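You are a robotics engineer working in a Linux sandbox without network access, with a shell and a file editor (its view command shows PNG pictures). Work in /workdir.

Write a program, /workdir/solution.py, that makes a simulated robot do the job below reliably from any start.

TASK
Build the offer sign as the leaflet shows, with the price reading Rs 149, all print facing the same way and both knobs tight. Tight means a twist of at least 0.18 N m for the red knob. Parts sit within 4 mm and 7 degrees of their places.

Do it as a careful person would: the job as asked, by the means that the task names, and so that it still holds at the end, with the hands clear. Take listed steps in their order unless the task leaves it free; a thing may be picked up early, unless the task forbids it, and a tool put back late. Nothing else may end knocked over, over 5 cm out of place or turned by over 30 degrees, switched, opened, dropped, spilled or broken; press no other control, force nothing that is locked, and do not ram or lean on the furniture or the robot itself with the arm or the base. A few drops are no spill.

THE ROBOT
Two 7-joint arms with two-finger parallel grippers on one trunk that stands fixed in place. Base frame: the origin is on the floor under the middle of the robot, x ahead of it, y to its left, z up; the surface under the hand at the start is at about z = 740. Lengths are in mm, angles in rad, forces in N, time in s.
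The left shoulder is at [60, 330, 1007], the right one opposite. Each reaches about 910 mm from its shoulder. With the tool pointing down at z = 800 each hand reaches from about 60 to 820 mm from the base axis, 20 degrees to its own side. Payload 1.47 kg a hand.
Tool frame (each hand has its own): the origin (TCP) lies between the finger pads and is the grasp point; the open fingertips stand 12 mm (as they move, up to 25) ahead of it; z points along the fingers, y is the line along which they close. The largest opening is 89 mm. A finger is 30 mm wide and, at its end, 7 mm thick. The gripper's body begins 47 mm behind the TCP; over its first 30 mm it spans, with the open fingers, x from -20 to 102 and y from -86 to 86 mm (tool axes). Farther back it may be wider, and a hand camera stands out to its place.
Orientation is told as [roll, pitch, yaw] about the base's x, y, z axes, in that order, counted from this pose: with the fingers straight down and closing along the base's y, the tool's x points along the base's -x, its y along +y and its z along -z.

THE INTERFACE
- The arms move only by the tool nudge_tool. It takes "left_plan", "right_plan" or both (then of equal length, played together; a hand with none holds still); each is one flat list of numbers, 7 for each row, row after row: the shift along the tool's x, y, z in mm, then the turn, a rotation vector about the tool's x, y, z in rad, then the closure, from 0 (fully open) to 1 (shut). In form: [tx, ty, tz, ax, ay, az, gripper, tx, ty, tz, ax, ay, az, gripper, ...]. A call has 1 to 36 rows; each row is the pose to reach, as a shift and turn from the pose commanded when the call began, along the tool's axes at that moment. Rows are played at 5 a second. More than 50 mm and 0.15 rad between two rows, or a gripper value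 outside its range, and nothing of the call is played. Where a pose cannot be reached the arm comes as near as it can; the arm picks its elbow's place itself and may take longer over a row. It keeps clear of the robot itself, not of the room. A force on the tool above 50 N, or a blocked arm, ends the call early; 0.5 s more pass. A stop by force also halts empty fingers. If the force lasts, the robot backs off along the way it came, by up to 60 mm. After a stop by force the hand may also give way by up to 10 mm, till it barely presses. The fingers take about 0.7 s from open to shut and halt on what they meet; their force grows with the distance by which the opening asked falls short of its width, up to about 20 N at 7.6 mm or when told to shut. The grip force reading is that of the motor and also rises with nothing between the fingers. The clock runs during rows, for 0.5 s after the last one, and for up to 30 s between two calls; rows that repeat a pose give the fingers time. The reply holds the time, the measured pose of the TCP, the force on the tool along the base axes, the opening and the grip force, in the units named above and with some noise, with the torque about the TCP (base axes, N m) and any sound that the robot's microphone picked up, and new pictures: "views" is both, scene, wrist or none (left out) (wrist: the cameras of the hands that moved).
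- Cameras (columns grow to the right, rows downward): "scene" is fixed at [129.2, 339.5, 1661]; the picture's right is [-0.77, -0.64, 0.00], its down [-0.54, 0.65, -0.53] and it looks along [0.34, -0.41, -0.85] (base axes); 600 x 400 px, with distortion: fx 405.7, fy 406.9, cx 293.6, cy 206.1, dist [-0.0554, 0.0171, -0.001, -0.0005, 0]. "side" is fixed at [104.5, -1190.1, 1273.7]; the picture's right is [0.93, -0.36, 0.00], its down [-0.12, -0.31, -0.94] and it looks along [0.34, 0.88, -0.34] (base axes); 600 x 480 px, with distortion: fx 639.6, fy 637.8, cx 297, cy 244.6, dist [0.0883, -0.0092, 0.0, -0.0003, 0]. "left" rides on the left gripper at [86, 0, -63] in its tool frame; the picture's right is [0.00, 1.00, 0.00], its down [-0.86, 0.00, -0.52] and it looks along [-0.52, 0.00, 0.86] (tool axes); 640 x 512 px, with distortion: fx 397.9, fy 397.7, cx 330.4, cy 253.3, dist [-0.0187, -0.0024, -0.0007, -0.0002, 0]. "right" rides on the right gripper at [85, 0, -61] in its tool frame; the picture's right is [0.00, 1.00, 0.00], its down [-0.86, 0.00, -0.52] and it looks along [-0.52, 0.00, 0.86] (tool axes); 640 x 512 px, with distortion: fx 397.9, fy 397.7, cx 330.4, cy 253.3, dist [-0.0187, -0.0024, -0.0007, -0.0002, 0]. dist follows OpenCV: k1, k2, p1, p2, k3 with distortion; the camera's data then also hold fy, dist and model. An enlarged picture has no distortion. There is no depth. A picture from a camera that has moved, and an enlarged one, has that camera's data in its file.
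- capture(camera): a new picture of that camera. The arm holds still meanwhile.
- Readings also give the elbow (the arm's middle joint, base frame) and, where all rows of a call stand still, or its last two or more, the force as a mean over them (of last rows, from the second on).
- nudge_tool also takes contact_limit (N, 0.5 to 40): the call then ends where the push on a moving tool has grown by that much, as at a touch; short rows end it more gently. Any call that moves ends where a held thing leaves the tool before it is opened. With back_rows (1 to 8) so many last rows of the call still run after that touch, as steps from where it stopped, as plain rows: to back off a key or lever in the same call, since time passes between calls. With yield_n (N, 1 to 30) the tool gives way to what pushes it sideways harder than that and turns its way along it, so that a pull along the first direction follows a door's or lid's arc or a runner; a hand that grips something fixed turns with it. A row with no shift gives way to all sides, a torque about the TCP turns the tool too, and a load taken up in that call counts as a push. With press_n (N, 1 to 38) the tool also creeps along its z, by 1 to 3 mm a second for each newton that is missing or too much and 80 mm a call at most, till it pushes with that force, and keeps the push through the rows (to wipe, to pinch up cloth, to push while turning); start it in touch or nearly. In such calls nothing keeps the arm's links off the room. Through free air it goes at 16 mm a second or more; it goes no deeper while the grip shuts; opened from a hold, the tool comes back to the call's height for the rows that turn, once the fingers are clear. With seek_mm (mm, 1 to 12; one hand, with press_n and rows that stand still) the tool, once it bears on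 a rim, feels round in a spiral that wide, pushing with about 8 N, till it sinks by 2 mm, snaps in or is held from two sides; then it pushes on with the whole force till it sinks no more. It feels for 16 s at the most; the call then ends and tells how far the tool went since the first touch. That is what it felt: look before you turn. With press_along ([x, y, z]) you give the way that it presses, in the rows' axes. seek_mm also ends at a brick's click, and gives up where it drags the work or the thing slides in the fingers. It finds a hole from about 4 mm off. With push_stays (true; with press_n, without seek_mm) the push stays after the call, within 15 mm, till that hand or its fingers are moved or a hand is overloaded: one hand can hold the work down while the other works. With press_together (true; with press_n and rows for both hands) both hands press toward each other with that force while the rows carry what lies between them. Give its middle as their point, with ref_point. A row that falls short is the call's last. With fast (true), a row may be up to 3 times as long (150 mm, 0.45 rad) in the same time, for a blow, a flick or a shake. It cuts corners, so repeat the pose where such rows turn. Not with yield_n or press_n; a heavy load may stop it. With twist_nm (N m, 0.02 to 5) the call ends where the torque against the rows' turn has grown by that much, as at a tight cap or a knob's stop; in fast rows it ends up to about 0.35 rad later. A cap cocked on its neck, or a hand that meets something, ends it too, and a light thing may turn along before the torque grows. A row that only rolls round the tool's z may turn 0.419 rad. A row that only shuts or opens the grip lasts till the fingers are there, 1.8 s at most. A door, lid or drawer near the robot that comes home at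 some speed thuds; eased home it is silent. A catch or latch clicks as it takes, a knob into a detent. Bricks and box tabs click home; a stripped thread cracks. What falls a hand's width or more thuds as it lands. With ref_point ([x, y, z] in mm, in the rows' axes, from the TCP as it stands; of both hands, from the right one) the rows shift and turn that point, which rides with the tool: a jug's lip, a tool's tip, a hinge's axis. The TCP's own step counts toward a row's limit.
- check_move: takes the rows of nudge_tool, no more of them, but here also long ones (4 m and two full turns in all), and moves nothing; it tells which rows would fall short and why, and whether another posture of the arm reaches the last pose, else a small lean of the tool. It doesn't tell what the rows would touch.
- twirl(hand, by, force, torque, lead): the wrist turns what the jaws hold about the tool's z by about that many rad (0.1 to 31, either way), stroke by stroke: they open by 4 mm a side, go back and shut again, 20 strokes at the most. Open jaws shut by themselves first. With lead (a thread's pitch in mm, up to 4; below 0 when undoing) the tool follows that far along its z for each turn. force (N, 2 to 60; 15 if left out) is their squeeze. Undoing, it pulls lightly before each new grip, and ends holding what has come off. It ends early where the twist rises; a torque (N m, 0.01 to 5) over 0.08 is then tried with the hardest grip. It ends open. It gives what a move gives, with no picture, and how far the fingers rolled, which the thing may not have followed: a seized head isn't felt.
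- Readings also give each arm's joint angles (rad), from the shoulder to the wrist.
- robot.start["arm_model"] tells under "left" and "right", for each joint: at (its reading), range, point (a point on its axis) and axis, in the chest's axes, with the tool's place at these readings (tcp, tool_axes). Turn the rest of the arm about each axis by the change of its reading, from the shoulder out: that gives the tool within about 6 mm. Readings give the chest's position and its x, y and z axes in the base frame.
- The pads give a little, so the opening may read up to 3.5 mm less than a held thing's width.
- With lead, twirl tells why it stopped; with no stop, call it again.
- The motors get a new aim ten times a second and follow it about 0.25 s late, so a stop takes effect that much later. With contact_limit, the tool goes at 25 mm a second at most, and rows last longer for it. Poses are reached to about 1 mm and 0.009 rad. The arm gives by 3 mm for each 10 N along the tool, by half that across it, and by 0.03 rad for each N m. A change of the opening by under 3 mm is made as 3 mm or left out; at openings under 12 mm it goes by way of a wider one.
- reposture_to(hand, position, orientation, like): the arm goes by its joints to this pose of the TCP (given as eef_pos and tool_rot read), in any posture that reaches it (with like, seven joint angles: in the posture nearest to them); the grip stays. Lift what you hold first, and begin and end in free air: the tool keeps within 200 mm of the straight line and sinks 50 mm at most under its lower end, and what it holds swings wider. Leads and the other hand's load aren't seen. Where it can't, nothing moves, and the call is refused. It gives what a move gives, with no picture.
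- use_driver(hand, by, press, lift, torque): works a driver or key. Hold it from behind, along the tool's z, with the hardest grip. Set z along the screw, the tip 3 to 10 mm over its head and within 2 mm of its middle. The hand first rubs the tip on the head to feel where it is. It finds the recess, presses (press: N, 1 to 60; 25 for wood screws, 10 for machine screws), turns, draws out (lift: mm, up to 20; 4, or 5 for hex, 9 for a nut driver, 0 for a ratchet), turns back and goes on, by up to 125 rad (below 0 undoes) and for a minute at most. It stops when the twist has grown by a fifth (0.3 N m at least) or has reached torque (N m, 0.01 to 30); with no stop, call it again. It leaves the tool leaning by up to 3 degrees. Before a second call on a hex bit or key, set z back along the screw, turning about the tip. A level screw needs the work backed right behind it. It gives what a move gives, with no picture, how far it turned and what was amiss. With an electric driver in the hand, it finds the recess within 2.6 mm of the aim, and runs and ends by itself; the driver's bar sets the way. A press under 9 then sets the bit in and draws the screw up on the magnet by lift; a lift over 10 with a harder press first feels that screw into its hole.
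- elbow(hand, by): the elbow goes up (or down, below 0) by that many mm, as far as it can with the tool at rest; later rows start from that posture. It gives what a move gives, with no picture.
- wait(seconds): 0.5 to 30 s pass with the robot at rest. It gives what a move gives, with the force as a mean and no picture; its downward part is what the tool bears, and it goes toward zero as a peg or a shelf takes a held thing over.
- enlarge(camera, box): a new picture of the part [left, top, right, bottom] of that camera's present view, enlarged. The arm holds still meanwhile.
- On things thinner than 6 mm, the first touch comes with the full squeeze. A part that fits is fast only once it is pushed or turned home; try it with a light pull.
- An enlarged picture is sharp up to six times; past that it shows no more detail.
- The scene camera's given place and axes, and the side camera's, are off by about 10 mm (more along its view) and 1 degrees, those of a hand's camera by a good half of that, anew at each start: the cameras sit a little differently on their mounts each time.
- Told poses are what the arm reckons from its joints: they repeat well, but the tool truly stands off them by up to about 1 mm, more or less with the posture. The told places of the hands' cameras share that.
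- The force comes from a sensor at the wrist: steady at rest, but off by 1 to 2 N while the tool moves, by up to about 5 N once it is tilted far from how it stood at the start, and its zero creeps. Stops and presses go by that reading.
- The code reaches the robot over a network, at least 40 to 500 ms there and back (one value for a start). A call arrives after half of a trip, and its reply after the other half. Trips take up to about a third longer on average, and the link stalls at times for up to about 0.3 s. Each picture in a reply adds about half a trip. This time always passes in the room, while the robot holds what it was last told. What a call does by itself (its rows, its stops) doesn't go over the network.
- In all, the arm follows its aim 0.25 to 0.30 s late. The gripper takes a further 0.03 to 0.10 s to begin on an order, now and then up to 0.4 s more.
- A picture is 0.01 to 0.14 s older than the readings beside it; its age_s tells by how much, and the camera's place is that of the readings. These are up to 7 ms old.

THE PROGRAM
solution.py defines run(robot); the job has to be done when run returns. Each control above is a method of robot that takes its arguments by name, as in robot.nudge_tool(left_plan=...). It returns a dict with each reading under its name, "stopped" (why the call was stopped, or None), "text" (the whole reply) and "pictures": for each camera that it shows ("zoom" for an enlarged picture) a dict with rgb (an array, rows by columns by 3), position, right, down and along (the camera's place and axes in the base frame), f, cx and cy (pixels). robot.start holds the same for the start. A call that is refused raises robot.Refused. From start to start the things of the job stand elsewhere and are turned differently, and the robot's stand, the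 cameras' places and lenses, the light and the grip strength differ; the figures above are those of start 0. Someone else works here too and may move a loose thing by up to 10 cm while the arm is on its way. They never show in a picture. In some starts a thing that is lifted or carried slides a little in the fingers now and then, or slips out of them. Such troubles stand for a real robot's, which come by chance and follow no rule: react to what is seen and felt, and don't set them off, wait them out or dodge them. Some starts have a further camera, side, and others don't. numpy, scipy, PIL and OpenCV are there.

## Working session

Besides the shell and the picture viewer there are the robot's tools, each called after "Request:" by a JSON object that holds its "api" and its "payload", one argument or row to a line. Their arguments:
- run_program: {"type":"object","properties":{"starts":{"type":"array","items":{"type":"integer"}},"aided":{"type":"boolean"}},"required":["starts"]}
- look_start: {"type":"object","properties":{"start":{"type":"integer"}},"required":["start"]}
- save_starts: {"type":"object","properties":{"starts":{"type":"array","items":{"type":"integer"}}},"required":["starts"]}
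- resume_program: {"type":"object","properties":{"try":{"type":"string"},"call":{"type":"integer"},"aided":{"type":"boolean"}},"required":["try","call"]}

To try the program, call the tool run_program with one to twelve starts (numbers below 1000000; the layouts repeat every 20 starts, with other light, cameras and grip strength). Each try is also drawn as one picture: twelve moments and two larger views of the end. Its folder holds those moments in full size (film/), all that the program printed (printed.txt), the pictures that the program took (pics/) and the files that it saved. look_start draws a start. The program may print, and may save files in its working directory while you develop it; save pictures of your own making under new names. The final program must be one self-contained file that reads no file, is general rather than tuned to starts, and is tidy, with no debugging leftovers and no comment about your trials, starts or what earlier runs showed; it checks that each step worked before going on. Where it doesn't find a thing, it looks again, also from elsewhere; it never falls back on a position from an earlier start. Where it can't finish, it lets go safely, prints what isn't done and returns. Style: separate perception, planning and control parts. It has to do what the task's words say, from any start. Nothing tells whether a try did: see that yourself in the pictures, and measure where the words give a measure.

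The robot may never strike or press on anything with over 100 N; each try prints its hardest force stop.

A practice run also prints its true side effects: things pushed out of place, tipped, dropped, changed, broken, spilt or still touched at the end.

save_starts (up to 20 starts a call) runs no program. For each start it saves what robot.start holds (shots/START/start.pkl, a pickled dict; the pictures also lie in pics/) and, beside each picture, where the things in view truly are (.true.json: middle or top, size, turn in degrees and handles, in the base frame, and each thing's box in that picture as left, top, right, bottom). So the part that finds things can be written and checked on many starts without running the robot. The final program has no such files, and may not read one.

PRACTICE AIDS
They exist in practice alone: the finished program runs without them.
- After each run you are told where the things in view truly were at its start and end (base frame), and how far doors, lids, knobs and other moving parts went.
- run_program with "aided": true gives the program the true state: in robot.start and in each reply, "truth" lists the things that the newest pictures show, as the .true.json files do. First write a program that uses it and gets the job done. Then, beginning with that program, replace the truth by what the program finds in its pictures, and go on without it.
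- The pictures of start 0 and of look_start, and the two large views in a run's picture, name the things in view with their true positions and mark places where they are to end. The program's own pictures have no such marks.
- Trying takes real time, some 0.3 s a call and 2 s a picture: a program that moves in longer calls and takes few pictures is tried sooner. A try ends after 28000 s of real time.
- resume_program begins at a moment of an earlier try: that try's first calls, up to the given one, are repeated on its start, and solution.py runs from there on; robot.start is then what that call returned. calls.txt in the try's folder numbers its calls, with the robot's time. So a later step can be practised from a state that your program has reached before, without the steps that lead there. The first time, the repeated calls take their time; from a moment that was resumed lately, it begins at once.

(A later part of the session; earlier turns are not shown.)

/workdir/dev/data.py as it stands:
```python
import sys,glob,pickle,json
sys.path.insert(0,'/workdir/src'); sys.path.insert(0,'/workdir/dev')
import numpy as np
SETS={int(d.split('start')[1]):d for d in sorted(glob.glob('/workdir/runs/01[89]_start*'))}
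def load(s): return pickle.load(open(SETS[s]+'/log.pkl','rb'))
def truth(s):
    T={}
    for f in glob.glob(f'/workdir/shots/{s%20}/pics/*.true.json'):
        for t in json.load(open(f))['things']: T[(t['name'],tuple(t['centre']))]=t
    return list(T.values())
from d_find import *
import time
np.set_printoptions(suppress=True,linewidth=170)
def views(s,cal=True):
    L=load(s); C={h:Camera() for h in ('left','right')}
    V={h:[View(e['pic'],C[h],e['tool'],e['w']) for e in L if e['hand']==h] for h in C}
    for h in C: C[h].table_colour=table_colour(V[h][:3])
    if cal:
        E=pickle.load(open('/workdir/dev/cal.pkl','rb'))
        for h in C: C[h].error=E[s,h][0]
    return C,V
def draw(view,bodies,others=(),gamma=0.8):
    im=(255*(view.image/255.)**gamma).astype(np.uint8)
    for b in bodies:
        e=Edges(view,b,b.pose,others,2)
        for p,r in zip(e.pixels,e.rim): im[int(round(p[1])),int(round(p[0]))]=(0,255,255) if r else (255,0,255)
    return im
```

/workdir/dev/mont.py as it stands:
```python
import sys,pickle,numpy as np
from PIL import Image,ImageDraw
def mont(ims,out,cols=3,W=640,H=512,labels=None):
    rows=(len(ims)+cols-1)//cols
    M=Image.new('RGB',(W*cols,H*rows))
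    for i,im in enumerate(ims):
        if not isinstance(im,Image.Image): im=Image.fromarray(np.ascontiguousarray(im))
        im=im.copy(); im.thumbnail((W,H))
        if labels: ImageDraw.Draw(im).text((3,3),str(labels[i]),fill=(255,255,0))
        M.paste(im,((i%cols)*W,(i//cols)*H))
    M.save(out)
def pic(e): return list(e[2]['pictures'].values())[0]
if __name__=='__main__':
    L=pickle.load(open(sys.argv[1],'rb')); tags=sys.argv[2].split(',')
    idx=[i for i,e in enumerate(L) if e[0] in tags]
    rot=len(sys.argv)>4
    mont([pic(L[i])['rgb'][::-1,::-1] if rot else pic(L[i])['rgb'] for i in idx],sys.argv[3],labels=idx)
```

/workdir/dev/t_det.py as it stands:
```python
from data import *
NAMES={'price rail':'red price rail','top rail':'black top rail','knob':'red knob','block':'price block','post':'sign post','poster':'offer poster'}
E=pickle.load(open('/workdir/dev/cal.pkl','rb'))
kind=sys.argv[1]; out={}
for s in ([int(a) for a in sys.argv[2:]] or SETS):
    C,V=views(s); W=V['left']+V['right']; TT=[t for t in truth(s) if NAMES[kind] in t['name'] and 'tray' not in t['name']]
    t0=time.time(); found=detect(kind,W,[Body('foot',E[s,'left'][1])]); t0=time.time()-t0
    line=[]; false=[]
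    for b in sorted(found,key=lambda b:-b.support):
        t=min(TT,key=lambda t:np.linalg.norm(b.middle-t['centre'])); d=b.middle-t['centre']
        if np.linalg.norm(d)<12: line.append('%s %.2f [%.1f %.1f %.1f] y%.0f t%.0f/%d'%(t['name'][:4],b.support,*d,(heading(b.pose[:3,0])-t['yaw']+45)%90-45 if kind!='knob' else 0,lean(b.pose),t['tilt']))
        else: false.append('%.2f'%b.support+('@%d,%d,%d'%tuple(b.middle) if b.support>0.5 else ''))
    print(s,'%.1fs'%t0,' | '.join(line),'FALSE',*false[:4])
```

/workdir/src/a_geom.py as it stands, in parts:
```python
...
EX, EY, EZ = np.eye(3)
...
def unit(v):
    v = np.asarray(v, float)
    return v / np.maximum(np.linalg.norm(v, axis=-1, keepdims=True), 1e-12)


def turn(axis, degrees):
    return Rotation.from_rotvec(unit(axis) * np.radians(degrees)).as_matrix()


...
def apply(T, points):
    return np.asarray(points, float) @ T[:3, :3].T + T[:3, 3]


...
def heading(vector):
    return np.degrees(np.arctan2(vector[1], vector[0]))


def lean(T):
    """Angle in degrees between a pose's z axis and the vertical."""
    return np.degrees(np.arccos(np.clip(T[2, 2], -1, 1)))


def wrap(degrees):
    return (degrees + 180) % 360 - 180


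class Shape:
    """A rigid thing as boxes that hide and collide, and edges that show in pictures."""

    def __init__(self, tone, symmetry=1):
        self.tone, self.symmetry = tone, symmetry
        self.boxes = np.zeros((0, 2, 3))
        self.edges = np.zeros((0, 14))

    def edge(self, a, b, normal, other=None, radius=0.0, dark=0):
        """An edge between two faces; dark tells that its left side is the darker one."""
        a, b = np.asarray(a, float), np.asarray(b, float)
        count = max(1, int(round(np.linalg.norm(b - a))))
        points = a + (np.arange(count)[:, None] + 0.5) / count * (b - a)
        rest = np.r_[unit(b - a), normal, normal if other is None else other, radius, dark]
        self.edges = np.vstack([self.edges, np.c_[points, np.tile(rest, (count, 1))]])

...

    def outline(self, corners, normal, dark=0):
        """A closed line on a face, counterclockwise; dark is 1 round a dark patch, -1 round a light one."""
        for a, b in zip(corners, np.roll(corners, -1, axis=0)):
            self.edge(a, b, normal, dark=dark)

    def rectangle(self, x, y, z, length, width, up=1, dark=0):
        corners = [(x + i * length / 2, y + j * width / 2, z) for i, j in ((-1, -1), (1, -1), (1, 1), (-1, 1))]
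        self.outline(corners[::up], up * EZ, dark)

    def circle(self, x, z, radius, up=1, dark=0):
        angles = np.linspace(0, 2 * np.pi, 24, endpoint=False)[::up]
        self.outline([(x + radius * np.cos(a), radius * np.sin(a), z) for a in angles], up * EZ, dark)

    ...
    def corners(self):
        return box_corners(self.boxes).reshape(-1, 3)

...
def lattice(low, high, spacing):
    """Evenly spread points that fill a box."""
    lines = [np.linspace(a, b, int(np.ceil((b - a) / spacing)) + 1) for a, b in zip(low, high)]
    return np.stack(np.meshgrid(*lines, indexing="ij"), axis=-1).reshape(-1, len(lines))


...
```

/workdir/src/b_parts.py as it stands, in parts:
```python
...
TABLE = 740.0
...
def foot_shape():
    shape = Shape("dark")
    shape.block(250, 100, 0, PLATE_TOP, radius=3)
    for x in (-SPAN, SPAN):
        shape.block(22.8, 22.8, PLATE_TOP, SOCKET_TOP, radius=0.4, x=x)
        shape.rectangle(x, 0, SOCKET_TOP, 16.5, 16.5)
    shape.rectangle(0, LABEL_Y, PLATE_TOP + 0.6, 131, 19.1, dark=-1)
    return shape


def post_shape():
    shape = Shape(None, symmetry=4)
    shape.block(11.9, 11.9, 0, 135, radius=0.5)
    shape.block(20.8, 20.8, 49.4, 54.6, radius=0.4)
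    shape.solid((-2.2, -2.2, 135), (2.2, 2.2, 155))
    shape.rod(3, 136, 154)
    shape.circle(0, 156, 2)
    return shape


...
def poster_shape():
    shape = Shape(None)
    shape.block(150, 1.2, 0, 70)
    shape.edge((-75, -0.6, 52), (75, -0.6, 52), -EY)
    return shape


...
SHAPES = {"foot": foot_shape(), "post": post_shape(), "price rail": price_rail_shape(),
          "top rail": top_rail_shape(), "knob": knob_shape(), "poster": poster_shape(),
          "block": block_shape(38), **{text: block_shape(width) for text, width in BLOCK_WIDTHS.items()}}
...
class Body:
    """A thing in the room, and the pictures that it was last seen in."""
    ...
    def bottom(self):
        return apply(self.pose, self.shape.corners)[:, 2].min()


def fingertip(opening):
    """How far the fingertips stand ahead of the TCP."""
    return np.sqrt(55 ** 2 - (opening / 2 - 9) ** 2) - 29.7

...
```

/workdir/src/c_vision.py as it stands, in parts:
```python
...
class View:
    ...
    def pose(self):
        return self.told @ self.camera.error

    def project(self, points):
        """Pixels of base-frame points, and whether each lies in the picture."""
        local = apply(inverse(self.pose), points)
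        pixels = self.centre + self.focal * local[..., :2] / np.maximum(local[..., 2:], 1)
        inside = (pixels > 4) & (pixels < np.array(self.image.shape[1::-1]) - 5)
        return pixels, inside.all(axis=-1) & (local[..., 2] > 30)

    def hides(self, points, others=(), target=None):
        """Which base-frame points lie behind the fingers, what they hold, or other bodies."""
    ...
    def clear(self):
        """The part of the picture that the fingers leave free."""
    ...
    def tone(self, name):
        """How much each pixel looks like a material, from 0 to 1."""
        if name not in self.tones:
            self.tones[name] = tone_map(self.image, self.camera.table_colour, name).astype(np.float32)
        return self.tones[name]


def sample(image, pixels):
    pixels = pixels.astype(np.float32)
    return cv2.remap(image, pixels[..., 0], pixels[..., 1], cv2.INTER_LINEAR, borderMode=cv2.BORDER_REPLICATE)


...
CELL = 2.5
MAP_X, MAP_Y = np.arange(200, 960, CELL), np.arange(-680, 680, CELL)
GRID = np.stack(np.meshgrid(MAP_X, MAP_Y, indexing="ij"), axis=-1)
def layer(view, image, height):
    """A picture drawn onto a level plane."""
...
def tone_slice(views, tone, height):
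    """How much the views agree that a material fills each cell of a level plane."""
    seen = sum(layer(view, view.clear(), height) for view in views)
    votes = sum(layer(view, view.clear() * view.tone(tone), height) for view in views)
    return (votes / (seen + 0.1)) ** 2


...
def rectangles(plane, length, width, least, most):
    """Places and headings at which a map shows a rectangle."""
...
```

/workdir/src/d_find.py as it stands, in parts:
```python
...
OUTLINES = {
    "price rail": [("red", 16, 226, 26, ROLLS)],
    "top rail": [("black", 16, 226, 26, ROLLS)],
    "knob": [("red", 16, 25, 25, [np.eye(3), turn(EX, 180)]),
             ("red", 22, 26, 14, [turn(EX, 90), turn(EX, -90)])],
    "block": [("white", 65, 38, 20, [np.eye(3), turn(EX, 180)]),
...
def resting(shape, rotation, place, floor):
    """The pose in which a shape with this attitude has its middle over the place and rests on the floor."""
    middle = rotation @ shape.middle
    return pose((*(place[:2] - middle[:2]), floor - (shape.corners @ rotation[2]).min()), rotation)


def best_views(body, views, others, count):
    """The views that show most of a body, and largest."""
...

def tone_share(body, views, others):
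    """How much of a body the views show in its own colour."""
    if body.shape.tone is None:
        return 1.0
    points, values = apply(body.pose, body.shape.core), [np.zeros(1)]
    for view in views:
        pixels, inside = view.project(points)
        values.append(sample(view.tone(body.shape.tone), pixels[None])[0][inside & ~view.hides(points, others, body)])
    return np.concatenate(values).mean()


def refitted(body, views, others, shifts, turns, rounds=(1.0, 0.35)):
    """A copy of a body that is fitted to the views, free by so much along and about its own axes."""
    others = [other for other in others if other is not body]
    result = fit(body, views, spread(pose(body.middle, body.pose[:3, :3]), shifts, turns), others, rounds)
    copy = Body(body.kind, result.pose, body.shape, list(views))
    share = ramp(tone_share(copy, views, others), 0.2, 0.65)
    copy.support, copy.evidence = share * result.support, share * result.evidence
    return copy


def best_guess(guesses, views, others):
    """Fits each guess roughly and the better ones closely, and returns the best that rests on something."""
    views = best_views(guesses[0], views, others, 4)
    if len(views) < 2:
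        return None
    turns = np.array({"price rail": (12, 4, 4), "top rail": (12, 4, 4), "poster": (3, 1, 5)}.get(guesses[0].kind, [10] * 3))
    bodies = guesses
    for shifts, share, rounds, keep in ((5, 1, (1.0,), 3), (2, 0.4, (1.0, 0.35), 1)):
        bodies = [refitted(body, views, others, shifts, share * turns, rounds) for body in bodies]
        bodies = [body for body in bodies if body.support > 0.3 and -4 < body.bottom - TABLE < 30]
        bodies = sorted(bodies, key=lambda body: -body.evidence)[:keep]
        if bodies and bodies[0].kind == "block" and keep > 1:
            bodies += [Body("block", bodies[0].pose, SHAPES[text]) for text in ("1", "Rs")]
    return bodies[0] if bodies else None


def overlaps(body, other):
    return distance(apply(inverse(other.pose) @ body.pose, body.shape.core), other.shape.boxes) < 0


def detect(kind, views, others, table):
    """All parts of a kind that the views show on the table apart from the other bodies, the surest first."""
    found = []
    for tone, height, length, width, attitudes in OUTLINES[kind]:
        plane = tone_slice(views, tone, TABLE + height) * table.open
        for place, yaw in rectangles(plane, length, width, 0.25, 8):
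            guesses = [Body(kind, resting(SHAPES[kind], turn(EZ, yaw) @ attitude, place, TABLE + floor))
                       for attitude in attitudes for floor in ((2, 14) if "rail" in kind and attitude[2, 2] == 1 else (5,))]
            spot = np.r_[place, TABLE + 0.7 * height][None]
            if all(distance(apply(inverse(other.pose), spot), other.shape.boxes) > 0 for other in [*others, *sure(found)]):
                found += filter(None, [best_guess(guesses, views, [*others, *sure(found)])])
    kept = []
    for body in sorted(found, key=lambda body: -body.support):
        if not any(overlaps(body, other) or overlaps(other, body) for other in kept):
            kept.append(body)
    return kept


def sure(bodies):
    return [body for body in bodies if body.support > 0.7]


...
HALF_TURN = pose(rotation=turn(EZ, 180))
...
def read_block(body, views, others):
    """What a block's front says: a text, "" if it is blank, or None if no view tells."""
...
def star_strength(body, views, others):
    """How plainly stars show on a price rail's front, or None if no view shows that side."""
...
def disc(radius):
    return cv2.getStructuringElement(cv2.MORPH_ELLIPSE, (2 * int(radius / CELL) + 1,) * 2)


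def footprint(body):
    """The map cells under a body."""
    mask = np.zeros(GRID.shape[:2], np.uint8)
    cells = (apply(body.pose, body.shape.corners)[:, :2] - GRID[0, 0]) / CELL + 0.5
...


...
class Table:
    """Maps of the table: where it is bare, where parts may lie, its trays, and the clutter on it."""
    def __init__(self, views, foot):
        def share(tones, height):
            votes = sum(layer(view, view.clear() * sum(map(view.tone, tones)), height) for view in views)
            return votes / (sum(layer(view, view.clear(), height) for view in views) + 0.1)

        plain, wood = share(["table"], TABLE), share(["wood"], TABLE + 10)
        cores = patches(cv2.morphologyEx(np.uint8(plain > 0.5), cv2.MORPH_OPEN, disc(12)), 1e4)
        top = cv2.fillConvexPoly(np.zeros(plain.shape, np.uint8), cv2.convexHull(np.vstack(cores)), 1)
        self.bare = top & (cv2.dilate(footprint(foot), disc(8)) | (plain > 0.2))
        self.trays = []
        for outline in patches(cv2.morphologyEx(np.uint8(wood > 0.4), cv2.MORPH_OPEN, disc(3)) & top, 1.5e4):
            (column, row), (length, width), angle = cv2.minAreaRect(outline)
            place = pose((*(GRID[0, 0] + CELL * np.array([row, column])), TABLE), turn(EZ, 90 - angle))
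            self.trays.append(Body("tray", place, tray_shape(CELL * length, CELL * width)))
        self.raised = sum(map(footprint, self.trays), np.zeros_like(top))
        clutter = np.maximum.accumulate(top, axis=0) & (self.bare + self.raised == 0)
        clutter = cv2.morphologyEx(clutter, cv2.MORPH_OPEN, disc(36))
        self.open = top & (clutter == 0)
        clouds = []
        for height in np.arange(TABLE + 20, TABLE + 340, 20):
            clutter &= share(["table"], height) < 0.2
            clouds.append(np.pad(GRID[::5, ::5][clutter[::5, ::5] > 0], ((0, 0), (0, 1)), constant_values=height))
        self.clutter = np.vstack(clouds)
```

View /tmp/m.png

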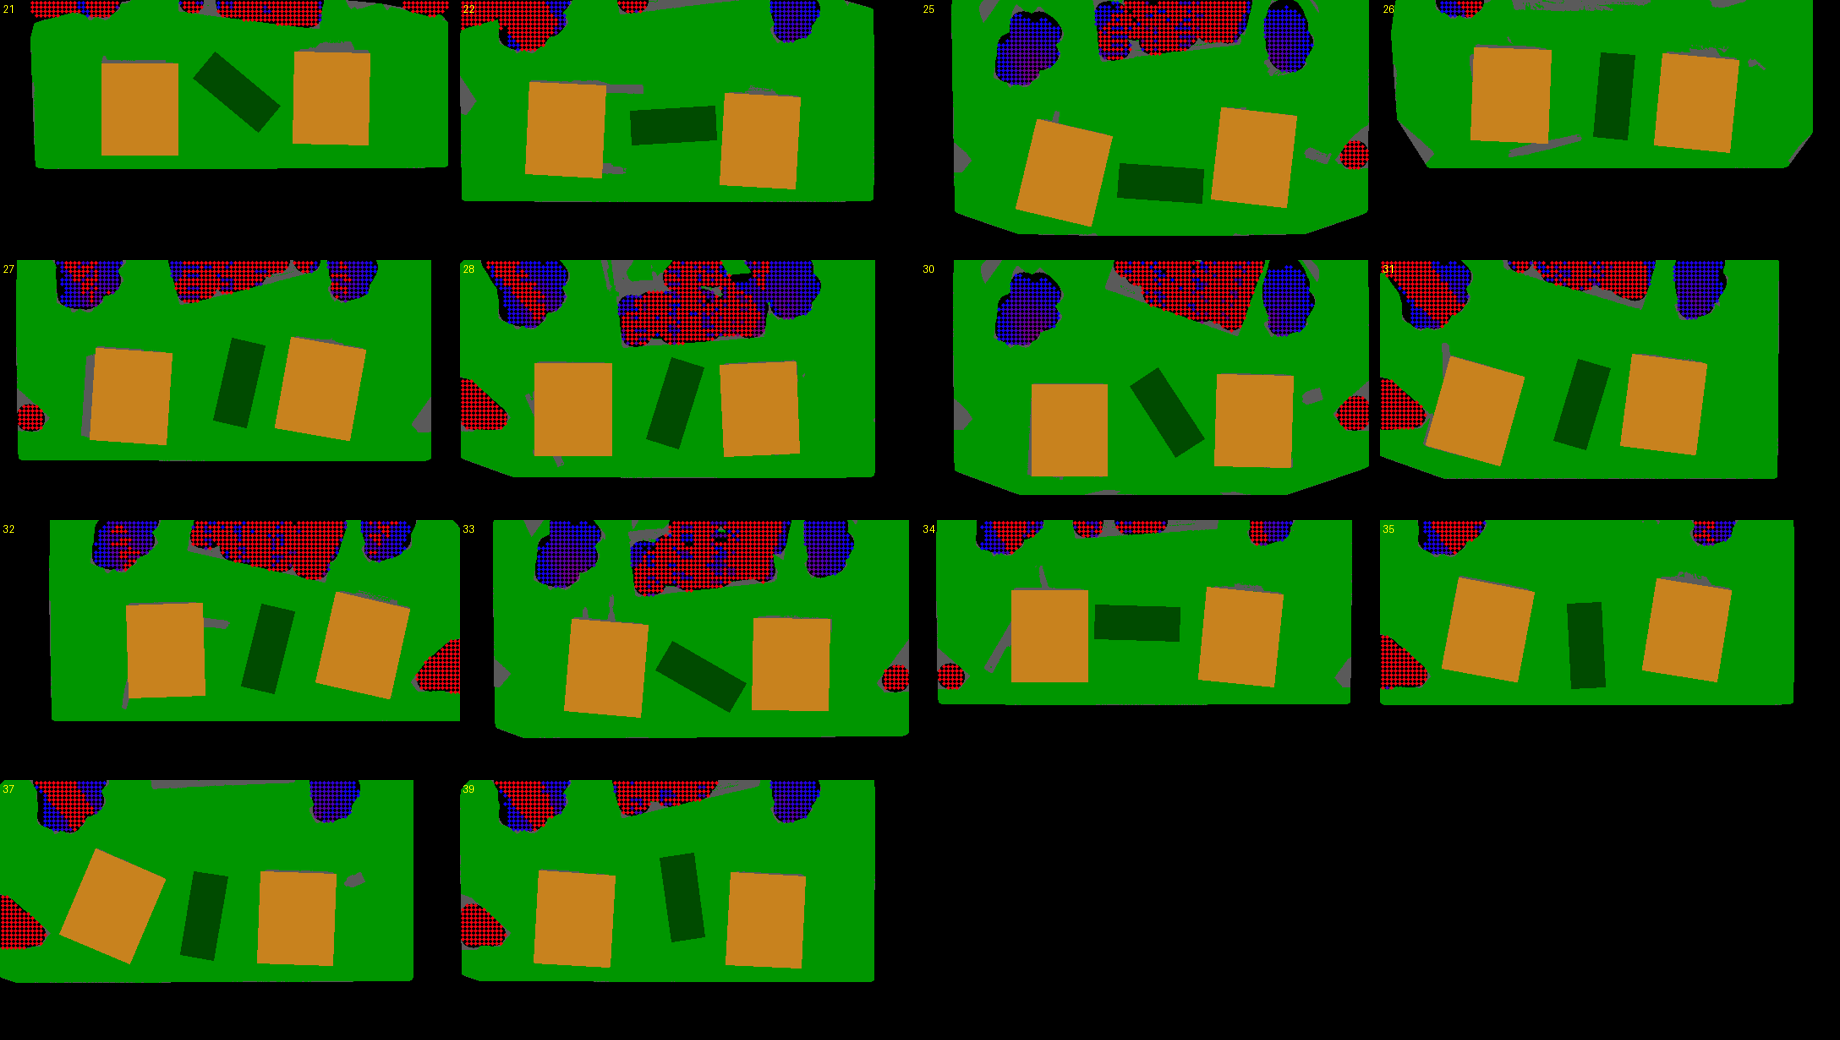

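```bash
cd /workdir/src; python - <<'E'
s=open('d_find.py').read()
s=s.replace('''        clutter = np.maximum.accumulate(top, axis=0) & (self.bare + self.raised == 0)
        clutter = cv2.morphologyEx(clutter, cv2.MORPH_OPEN, disc(36))
''','''        seen = sum(layer(view, view.clear(), TABLE) for view in views) > 0.5
        clutter = np.maximum.accumulate(top, axis=0) & seen & (self.bare + self.raised == 0)
        clutter = cv2.morphologyEx(cv2.morphologyEx(clutter, cv2.MORPH_CLOSE, disc(6)), cv2.MORPH_OPEN, disc(30))
''').replace('''            clutter &= share(["table"], height) < 0.2
''','''            clutter &= cv2.morphologyEx(np.uint8(share(["table"], height) < 0.2), cv2.MORPH_CLOSE, disc(20))
''').replace('''        def share(tones, height):
            votes = sum(layer(view, view.clear() * sum(map(view.tone, tones)), height) for view in views)
            return votes / (sum(layer(view, view.clear(), height) for view in views) + 0.1)

''','').replace('share(["table"], TABLE), share(["wood"], TABLE + 10)','tone_slice(views, "table", TABLE), tone_slice(views, "wood", TABLE + 10)').replace('share(["table"], height) < 0.2','tone_slice(views, "table", height) < 0.04').replace('plain > 0.5','plain > 0.25').replace('plain > 0.2)','plain > 0.04)').replace('wood > 0.4','wood > 0.16')
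open('d_find.py','w').write(s)
s=open('c_vision.py').read()
s=s.replace('np.arange(200, 960, CELL)','np.arange(200, 1040, CELL)')
open('c_vision.py','w').write(s)
E
cd ../dev; python - <<'E'
s=open('t_det.py').read()
s=s.replace("t0=time.time(); found=detect(kind,W,[Body('foot',E[s,'left'][1])]); t0=time.time()-t0","F=Body('foot',E[s,'left'][1]); TB=Table(W,F); t0=time.time(); found=detect(kind,W,[F],TB); t0=time.time()-t0")
s=s.replace("        if np.linalg.norm(d)<12: line","""        if np.linalg.norm(d)<12:
            if kind=='block': line.append('%s/%s'%tuple(read_block(Body('block',b.pose@X),W,[o for o in found if o is not b and o.support>.45]) for X in (np.eye(4),HALF_TURN)))
            if kind=='price rail': line.append(str([None if v is None else round(float(v),3) for v in (star_strength(Body(kind,b.pose@X),W,[]) for X in (np.eye(4),HALF_TURN))])+' dyaw %d'%wrap(heading(b.pose[:3,0])-t['yaw']))
        if np.linalg.norm(d)<12: line""")
open('t_det.py','w').write(s)
E
(OMP_NUM_THREADS=1 python t_det.py 'post' > /tmp/a.txt 2>&1 & OMP_NUM_THREADS=1 python t_det.py 'poster' > /tmp/b.txt 2>&1; wait; cat /tmp/a.txt /tmp/b.txt);  (OMP_NUM_THREADS=1 python t_det.py 'price rail' > /tmp/a.txt 2>&1 & OMP_NUM_THREADS=1 python t_det.py 'block' 22 25 26 33 35 39 > /tmp/b.txt 2>&1; wait; cat /tmp/a.txt /tmp/b.txt)
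```

```text
21 3.7s sign 0.69 [-1.2 0.5 0.7] y0 t0/0 FALSE 0.58@880,-130,755 0.38 0.37 0.35
22 4.2s sign 0.74 [0.8 -0.6 0.0] y-2 t1/0 | sign 0.66 [0.2 -1.5 1.5] y-4 t1/0 FALSE 0.54@928,8,750 0.51@934,-5,820 0.49 0.39
25 3.8s sign 0.68 [0.8 1.3 0.0] y-1 t0/0 | sign 0.64 [0.3 1.6 -0.4] y-2 t0/0 FALSE 0.68@802,-156,751 0.58@776,73,749 0.42 0.30
26 2.8s sign 0.77 [0.2 1.4 0.2] y-1 t0/0 | sign 0.74 [0.1 1.3 0.3] y-1 t0/0 FALSE 0.55@918,41,750 0.48 0.38 0.35
27 3.3s sign 0.71 [1.8 0.1 0.1] y-0 t0/0 | sign 0.70 [2.0 1.0 -0.1] y2 t0/0 FALSE 0.64@888,-121,750 0.50 0.40 0.38
28 3.4s sign 0.73 [1.2 -1.0 -0.2] y-2 t0/0 | sign 0.69 [1.4 -0.7 -0.2] y2 t1/0 FALSE 0.67@717,-145,751 0.47 0.46 0.35
30 2.1s  FALSE 0.56@791,-90,747 0.45 0.36
31 2.4s  FALSE 0.69@832,10,750 0.53@902,245,751 0.45 0.40
32 3.4s sign 0.72 [-0.0 1.1 0.5] y0 t0/0 | sign 0.66 [0.4 0.6 0.2] y0 t0/0 FALSE 0.59@794,-155,753 0.54@842,61,750 0.36 0.33
33 3.2s sign 0.68 [0.5 1.3 0.6] y-2 t0/0 | sign 0.64 [1.2 0.5 0.1] y1 t0/0 FALSE 0.68@748,-76,752
34 3.9s  FALSE 0.60@913,-70,756 0.51@905,73,750 0.41 0.38
35 3.2s sign 0.72 [-1.3 1.7 -0.5] y-2 t0/0 | sign 0.72 [-0.3 1.8 -0.3] y-1 t0/0 FALSE 0.65@951,-31,748 0.47 0.46 0.44
37 2.5s sign 0.68 [-2.7 1.7 0.4] y0 t1/0 FALSE 0.66@938,-117,749 0.48 0.44
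39 3.0s sign 0.79 [-1.0 -1.3 -1.6] y0 t0/0 | sign 0.74 [0.3 -1.4 -1.4] y-2 t0/0 FALSE 0.61@899,-59,754 0.48 0.33
21 0.8s  FALSE 0.68@765,-295,788 0.42 0.37
22 0.5s offe 0.84 [-2.1 1.0 -1.5] y0 t5/2 FALSE
25 0.9s offe 0.86 [-0.9 1.3 -0.5] y-0 t5/2 FALSE 0.70@802,-152,784 0.50@455,-26,773
26 1.0s offe 0.72 [-2.9 1.5 1.7] y0 t1/2 FALSE 0.47
27 1.0s offe 0.80 [-0.7 1.0 -2.9] y0 t1/2 FALSE 0.60@875,-151,780
28 1.0s offe 0.80 [-1.7 -1.8 -1.3] y-1 t1/2 FALSE 0.57@715,-97,776
30 0.5s offe 0.77 [-1.5 -0.1 -2.9] y-0 t2/2 FALSE
31 0.5s offe 0.87 [-2.4 -0.9 -1.9] y-0 t2/2 FALSE
32 0.5s offe 0.86 [-0.4 -0.3 -1.3] y0 t1/2 FALSE 0.63@788,-184,780
33 0.5s offe 0.80 [-0.6 1.6 1.4] y0 t1/2 FALSE 0.62@757,-150,785
34 0.6s offe 0.85 [-1.2 -0.5 -2.2] y-1 t1/2 FALSE 0.63@909,-95,785
35 0.7s offe 0.80 [1.1 -0.2 -3.2] y-1 t6/3 FALSE
37 0.5s offe 0.88 [-1.6 2.1 -2.9] y-0 t1/2 FALSE
39 0.8s offe 0.83 [-3.4 -0.3 -1.6] y0 t2/2 FALSE 0.59@885,-90,783
21 1.5s [None, None] dyaw 0 | red  0.91 [-1.9 0.1 0.4] y0 t0/0 FALSE
22 1.7s [None, None] dyaw 179 | red  0.80 [0.3 -1.7 0.8] y-0 t3/3 FALSE
25 1.8s [None, None] dyaw 0 | red  0.92 [0.6 1.6 0.3] y1 t0/0 FALSE
26 1.6s [None, None] dyaw 179 | red  0.90 [-0.5 1.6 0.7] y-0 t2/1 FALSE
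27 0.8s [None, 0.001] dyaw 0 | red  0.93 [1.3 1.0 0.8] y0 t38/37 FALSE
28 1.1s [0.012, None] dyaw 179 | red  0.92 [1.5 -1.3 0.7] y-0 t3/2 FALSE
30 1.2s [None, 0.302] dyaw -179 | red  0.83 [-0.9 1.2 0.4] y0 t8/9 FALSE
31 0.9s [0.003, None] dyaw -179 | red  0.90 [-1.4 -1.8 0.5] y0 t8/10 FALSE
32 1.8s [None, 0.293] dyaw 179 | red  0.88 [0.6 0.8 0.7] y-0 t11/11 FALSE
33 1.4s [None, None] dyaw 0 | red  0.94 [0.3 0.5 1.3] y-0 t0/0 FALSE
34 1.3s [None, 0.003] dyaw 0 | red  0.96 [-1.0 -0.9 1.1] y0 t8/8 FALSE
35 2.0s [None, 0.313] dyaw -179 | red  0.86 [-1.5 1.0 -0.0] y0 t0/0 FALSE
37 1.9s [None, 0.245] dyaw -179 | red  0.83 [-2.7 0.7 1.8] y0 t1/0 FALSE
39 1.5s [None, 0.346] dyaw 179 | red  0.85 [-0.3 -1.9 -0.5] y-0 t1/0 FALSE
22 5.9s None/1 | one  0.86 [-0.4 0.5 0.6] y2 t1/0 | None/None | rupe 0.85 [-0.4 0.9 -0.1] y-0 t0/0 | None/None | seve 0.83 [-0.8 0.5 -0.6] y-0 t1/0 | None/None | four 0.81 [-0.8 0.8 -1.1] y-1 t0/0 | None/None | five 0.72 [-1.0 1.4 -0.3] y-0 t1/0 | None/None | nine 0.67 [0.0 0.6 0.2] y3 t2/0 FALSE 0.46 0.44 0.36
25 3.3s None/Rs | rupe 0.89 [0.8 0.6 0.2] y-0 t1/0 | None/None | one  0.82 [0.6 0.9 0.9] y-2 t0/0 | None/None | nine 0.81 [0.9 1.7 0.8] y-1 t0/0 | None/4 | four 0.80 [1.7 0.2 0.1] y0 t90/90 | None/None | five 0.78 [0.8 1.1 0.0] y-2 t1/0 | None/None | seve 0.76 [1.1 1.0 0.2] y-1 t0/0 FALSE 0.36 0.35
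26 3.5s None/4 | four 0.72 [1.1 -1.6 0.7] y-1 t89/90 | None/Rs | rupe 0.67 [2.1 -1.4 -0.5] y0 t0/0 | None/1 | one  0.65 [2.5 -1.1 -1.1] y1 t1/0 | None/None | seve 0.50 [2.0 -1.4 -0.3] y1 t1/0 | 5/None | nine 0.46 [1.2 -1.0 9.0] y1 t179/0 | None/5 | five 0.44 [1.6 -1.7 0.2] y2 t2/0 FALSE 0.31
33 3.4s None/None | rupe 0.81 [2.0 0.5 2.4] y0 t1/0 | None/None | one  0.77 [1.4 0.9 1.6] y-0 t1/0 | None/4 | four 0.76 [2.5 1.3 2.9] y0 t1/0 | None/None | five 0.74 [3.0 0.9 1.7] y0 t3/0 | None/9 | nine 0.69 [3.0 0.2 0.8] y2 t2/0 | None/None | seve 0.69 [1.4 0.5 3.2] y1 t1/0 FALSE 0.37 0.35 0.32
35 4.3s None/4 | four 0.79 [0.3 -0.3 0.8] y-1 t58/60 | None/1 | one  0.72 [1.5 0.5 -1.0] y-0 t0/0 | None/None | seve 0.69 [1.2 0.4 -0.3] y-1 t1/0 | None/5 | five 0.66 [1.3 0.6 -0.7] y1 t2/0 | None/Rs | rupe 0.51 [1.6 -1.2 -1.5] y-2 t3/0 | None/9 | nine 0.50 [0.6 1.1 -1.4] y-0 t1/0 FALSE 0.41 0.33 0.33 0.33
39 4.8s None/None | seve 0.78 [-1.1 -0.9 -0.5] y-1 t2/0 | None/ | four 0.78 [-1.3 -0.7 -0.6] y-2 t4/4 | None/1 | one  0.77 [-1.3 -1.0 0.8] y-2 t1/0 | None/None | rupe 0.76 [-1.7 -0.1 -0.8] y-0 t0/0 | None/None | nine 0.71 [-1.2 -1.0 0.6] y-1 t1/0 | None/None | five 0.65 [-2.1 0.4 10.3] y-1 t179/0 FALSE 0.37 0.37
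```

```bash
cd /workdir/dev; cat > m6.py <<'E'
from data import *
from mont import mont
ims=[]
for s in (30,31,34,37):
    C,V=views(s); W=V['left']+V['right']
    P=[t for t in truth(s) if t['name']=='sign post']; c=np.mean([t['centre'] for t in P],0)
    row=[]
    for i,v in enumerate(W):
        px,ok=v.project(c[None]-[0,0,20])
        if ok[0]:
            f=lambda im:cv2.getRectSubPix(im,(280,280),tuple(map(float,px[0])))[::-1,::-1]
            row+=[(255*(f(v.image)/255)**.8).astype(np.uint8),np.dstack([(255*f(v.tone('white'))).astype(np.uint8)]*3)]
    ims+=(row+[np.zeros((280,280,3),np.uint8)]*6)[:6]
mont(ims,'/tmp/m.png',cols=6,W=280,H=280)
E
OMP_NUM_THREADS=1 python m6.py
```

```text
(no output)
```

View /tmp/m.png

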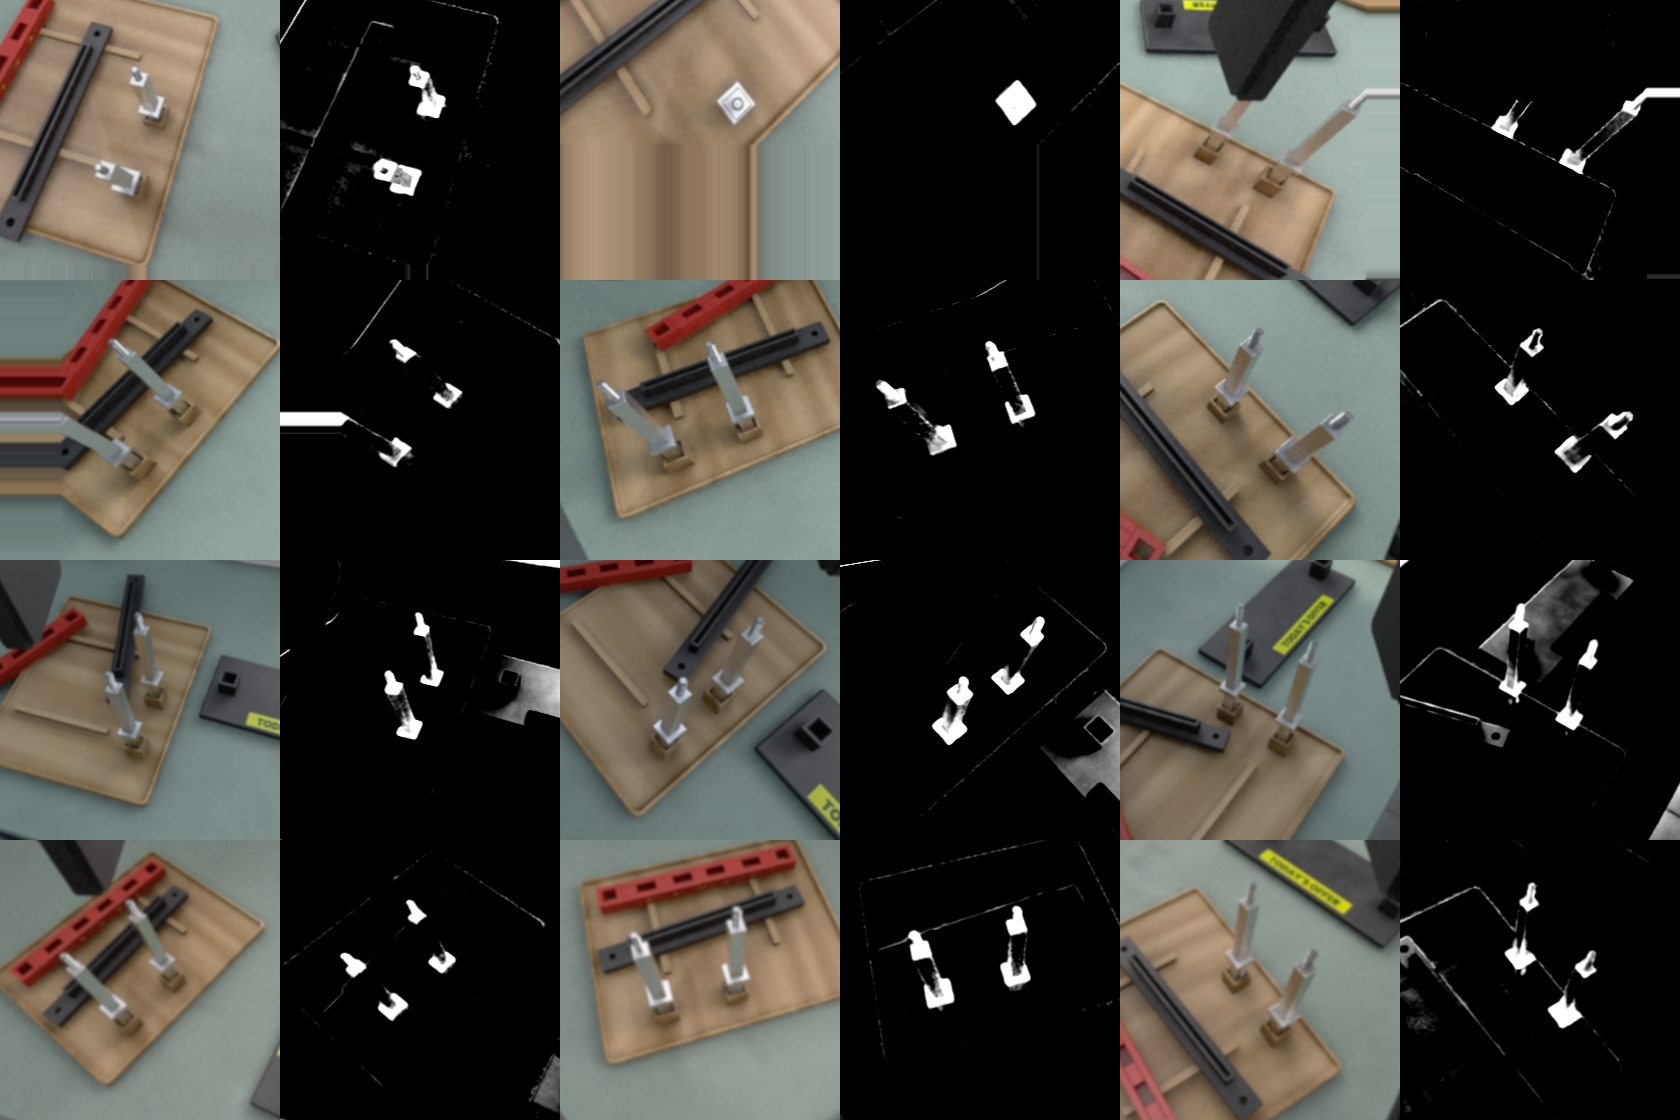

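```bash
cd /workdir/src; python - <<'E'
s=open('a_geom.py').read()
s=s.replace('''        self.edges = np.zeros((0, 14))

    def edge(self, a, b, normal, other=None, radius=0.0, dark=0):
        """An edge between two faces; dark tells that its left side is the darker one."""''','''        self.edges = np.zeros((0, 13))
        self.marks = None

    def edge(self, a, b, normal, other=None, radius=0.0):
        """An edge between the faces with these normals, or a line on one face."""''').replace("other, radius, dark]","other, radius]").replace('''    def outline(self, corners, normal, dark=0):
        """A closed line on a face, counterclockwise; dark is 1 round a dark patch, -1 round a light one."""
        for a, b in zip(corners, np.roll(corners, -1, axis=0)):
            self.edge(a, b, normal, dark=dark)
''','''    def outline(self, corners, normal):
        for a, b in zip(corners, np.roll(corners, -1, axis=0)):
            self.edge(a, b, normal)
''').replace("up=1, dark=0","up=1").replace("self.outline(corners[::up], up * EZ, dark)","self.outline(corners, up * EZ)").replace("endpoint=False)[::up]","endpoint=False)").replace("up * EZ, dark)","up * EZ)")
s=s.replace('''    """A rigid thing as boxes that hide and collide, and edges that show in pictures."""
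''','''    """A rigid thing as boxes that hide and collide, and edges that show in pictures.

    A thing that isn't of one tone has marks instead: a tone and the points that show it.
    """
''')
open('a_geom.py','w').write(s)
s=open('b_parts.py').read()
s=s.replace(", dark=-1","").replace('''    shape.circle(0, 156, 2)
''','''    shape.circle(0, 156, 2)
    shape.marks = "white", np.vstack([lattice((-8, -8, 53), (8, 8, 53), 16), lattice((-3, -3, 135), (3, 3, 135), 6)])
''').replace('''    shape.edge((-75, -0.6, 52), (75, -0.6, 52), -EY)
''','''    shape.edge((-75, -0.6, 52), (75, -0.6, 52), -EY)
    shape.marks = "yellow", lattice((-66, 0, 29), (66, 0, 47), 20)
''')
open('b_parts.py','w').write(s)
s=open('d_find.py').read()
a=s.index('def tone_share'); b=s.index('def refitted')
s=s[:a]+'''def faces(view, body):
    """Whether a view looks at a body's front."""
    return unit(view.pose[:3, 3] - body.middle) @ body.pose[:3, 1] < -0.2


def tone_share(body, views, others):
    """How much of a body the views show in its own colour."""
    tone, points = body.shape.marks or (body.shape.tone, body.shape.core)
    points, values = apply(body.pose, points), []
    for view in views:
        if body.kind != "poster" or faces(view, body):
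            pixels, inside = view.project(points)
            values.extend(sample(view.tone(tone), pixels[None])[0][inside & ~view.hides(points, others, body)])
    return np.mean(values) if values else 0.55


'''+s[b:]
a=s.index('def detect'); b=s.index('    kept = []')
s=s[:a]+'''def detect(kind, views, others, table):
    """All parts of a kind that the views show on the table apart from the other bodies, the surest first."""
    found = []
    for tone, height, length, width, attitudes in OUTLINES[kind]:
        known, plane = [*others, *sure(found)], tone_slice(views, tone, TABLE + height) * table.open
        for other in known:
            if other.bottom < TABLE + height < other.top + 12 and other.kind != "foot":
                plane *= 1 - cv2.dilate(footprint(other), disc(3))
        for place, yaw in rectangles(plane, length, width, 0.25, 10):
            guesses = [Body(kind, resting(SHAPES[kind], turn(EZ, yaw) @ attitude, place, TABLE + floor))
                       for attitude in attitudes for floor in ((2, 14) if "rail" in kind and attitude[2, 2] == 1 else (5,))]
            found += filter(None, [best_guess(guesses, views, known)])
'''+s[b:]
s=s.replace("if not any(overlaps(body, other) or overlaps(other, body) for other in kept):","if not any(overlaps(body, other) or overlaps(other, body) for other in [*others, *kept]):")
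s=s.replace("self.open = top & (clutter == 0)","self.open = top & (cv2.dilate(clutter, disc(25)) == 0)")
s=s.replace("    views = best_views(guesses[0], views, others, 4)\n","""    if guesses[0].kind == "poster":
        guesses = [max(guesses, key=lambda guess: tone_share(guess, views, others) * any(faces(v, guess) for v in views))]
        views = [view for view in views if faces(view, guesses[0])]
    views = best_views(guesses[0], views, others, 4)
""")
open('d_find.py','w').write(s)
s=open('b_parts.py').read()
s=s.replace('''        return apply(self.pose, self.shape.corners)[:, 2].min()
''','''        return apply(self.pose, self.shape.corners)[:, 2].min()

    @property
    def top(self):
        return apply(self.pose, self.shape.corners)[:, 2].max()
''')
open('b_parts.py','w').write(s)
E
cd ../dev; cat > t_all.py <<'E'
from data import *
NAMES={'price rail':'red price rail','top rail':'black top rail','knob':'red knob','block':'price block','post':'sign post','poster':'offer poster'}
E=pickle.load(open('/workdir/dev/cal.pkl','rb'))
for s in ([int(a) for a in sys.argv[1:]] or SETS):
    C,V=views(s); W=V['left']+V['right']; F=Body('foot',E[s,'left'][1]); t0=time.time(); TB=Table(W,F); K=[F]; line=[]
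    for kind,n in (('price rail',1),('top rail',1),('poster',1),('block',6),('post',2),('knob',2)):
        TT=[t for t in truth(s) if NAMES[kind] in t['name'] and 'tray' not in t['name']]
        found=detect(kind,W,K,TB); K+=found[:n]; line.append('| '+kind)
        for b in found[:n+2]:
            t=min(TT,key=lambda t:np.linalg.norm(b.middle-t['centre'])); d=np.linalg.norm(b.middle-t['centre'])
            line.append('%d'%(100*b.support)+('' if d<5 and abs(lean(b.pose)-t['tilt'])<8 else '~' if d<12 else 'X'))
    print(s,'%.0fs'%(time.time()-t0),*line)
E
(OMP_NUM_THREADS=1 python t_all.py 21 22 25 26 27 28 30 > /tmp/a.txt 2>&1 & OMP_NUM_THREADS=1 python t_all.py 31 32 33 34 35 37 39 > /tmp/b.txt 2>&1; wait; cat /tmp/a.txt /tmp/b.txt); python -c "
import pickle,glob,numpy as np
for s in range(0,20,3):
    st=pickle.load(open(f'/workdir/shots/{s}/start.pkl','rb')); print(s,st['chest position'],st['chest axes'][0],st['arm_model']['left']['point'][0],st['left_eef_pos'],st['right_eef_pos'],st['right_joint angles'])
J=[j for f in glob.glob('/workdir/runs/019*/J.pkl') for j in pickle.load(open(f,'rb'))]
for h in ('left','right'):
    q=np.array([j[2] for j in J if j[0]==h]); print(h,np.round(np.percentile(q,[0,5,50,95,100],axis=0),2))
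print([k for k in st])
"; df -h /workdir | tail -1
```

```text
21 15s | price rail 91 | top rail 85 | poster 68X | block 84 80 75 73 68 44~ | post 69 65 | knob 85 83
22 14s | price rail 79 | top rail 85 | poster 84 | block 85 83 80 77 71 67 33X | post 74 65 31X 30X | knob 79 75
25 13s | price rail 91 | top rail 70 | poster 85 | block 89 81 81 79 78 76 | post 68 64 46X 41X | knob 84 83
26 14s | price rail 89 | top rail 71 | poster 72 | block 71 67 64 50 46~ 44 31X | post 76 73 | knob 80 75
27 13s | price rail 92 | top rail 81 | poster 79 | block 79 77 74 71 67 61~ | post 71 70 39X 36X | knob 75 59
28 13s | price rail 92 | top rail 80 | poster 79 | block 82 80 78 76 72~ 69 41X | post 72 68 48X 35X | knob 80 80
30 13s | price rail 83 | top rail 83 | poster 72 | block 88 80 77 75 68 67 | post 71 66 | knob 83 82
31 17s | price rail 90 | top rail 82 70X | poster 87 | block 77 77 75 73 71 65 | post 74 74 39X 38X | knob 80 74
32 14s | price rail 87 | top rail 86 | poster 86 | block 82 79 72 71 70X 64 | post 71 66 | knob 81 81
33 13s | price rail 94 | top rail 79 | poster 80 | block 81 78 76 76 73 69 | post 67 63 35X | knob 82 80
34 10s | price rail 95 | top rail 76 | poster 84 | block 87 84 81 78 75 69~ | post 63 40X | knob 80 78
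35 12s | price rail 86 | top rail 76 | poster 80 | block 79 72 68 66 51 50 41X 33X | post 72 72 47X 45X | knob 80 70
37 13s | price rail 83 | top rail 78 | poster 87 | block 79 78 76 75 73 70 31X | post 68 43X 40X | knob 84 84
39 14s | price rail 84 | top rail 82 | poster 82 | block 78 77 77 72 70 65~ 32X | post 79 73 35X | knob 82 82
0 [-0.2, -0.3, 1006.9] [1.0, 0.0004, 0.0] [60.0, 330.0, 0.0] [377.8, 103.8, 1086.2] [439.2, -352.6, 1000.9] [1.201, -0.709, -0.993, 2.232, -0.59, 1.382, -2.679]
3 [-0.1, 0.1, 1007.0] [1.0, 0.0004, 0.0] [60.0, 330.0, 0.0] [481.1, 101.8, 1083.9] [406.1, -220.5, 1085.9] [1.372, -0.613, -0.766, 2.061, -0.41, 1.55, -2.429]
6 [0.1, 0.3, 1006.9] [1.0, 0.0004, 0.0] [60.0, 330.0, 0.0] [447.8, 117.6, 1021.5] [420.3, -193.8, 1061.5] [1.421, -0.527, -0.826, 2.077, -0.382, 1.449, -2.424]
9 [-0.0, -0.0, 1007.0] [1.0, 0.0, 0.0] [60.0, 330.0, 0.0] [390.4, 30.0, 1089.9] [452.4, -389.7, 1028.3] [-1.07, -0.41, 0.778, 2.14, 0.295, 1.314, 2.731]
12 [0.1, 0.3, 1006.9] [1.0, 0.0004, 0.0] [60.0, 330.0, 0.0] [388.3, 51.8, 1090.0] [267.3, -672.6, 1061.9] [-0.67, -0.279, -0.311, 2.042, -0.084, 1.37, 2.189]
15 [-0.2, -0.2, 1007.1] [1.0, 0.0004, 0.0] [60.0, 330.0, 0.0] [417.2, 200.1, 1031.2] [434.3, -160.3, 1051.8] [1.496, -0.41, -0.892, 2.032, -0.321, 1.384, -2.435]
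18 [0.0, 0.1, 1007.1] [1.0, 0.0004, 0.0] [60.0, 330.0, 0.0] [443.3, 131.0, 1026.5] [469.7, -267.3, 992.3] [1.316, -0.421, -1.021, 2.164, -0.38, 1.23, -2.67]
left [[-2.25 -0.66 -0.6   0.96 -0.8   0.92 -2.38]
 [-0.43 -0.6  -0.46  1.08 -0.45  0.99 -2.37]
 [ 0.34 -0.03 -0.11  1.8  -0.06  1.4  -1.78]
 [ 0.72  0.76  0.76  2.23  0.23  1.57  2.25]
 [ 1.    1.06  2.38  2.24  0.33  1.82  2.56]]
right [[-2.18 -1.36 -0.71  0.89 -0.72  0.95 -2.8 ]
 [-1.74 -1.15 -0.59  0.98 -0.42  1.01 -2.53]
 [ 0.33 -0.04 -0.07  1.8  -0.04  1.48 -1.77]
 [ 0.9   0.69  1.37  2.24  1.11  1.78  2.3 ]
 [ 1.12  0.93  1.65  2.29  1.53  2.    2.42]]
['stopped', 'text', 'clock', 'left_eef_pos', 'left_tool_rot', 'left_wrist_force', 'left_wrist_torque', 'left_gripper_width', 'left_gripper_force', 'left_joint angles', 'left_elbow', 'right_eef_pos', 'right_tool_rot', 'right_wrist_force', 'right_wrist_torque', 'right_gripper_width', 'right_gripper_force', 'right_joint angles', 'right_elbow', 'chest position', 'chest axes', 'pictures', 'arm_model']
/dev/vda        252G  2.4G   79G   3% /
```

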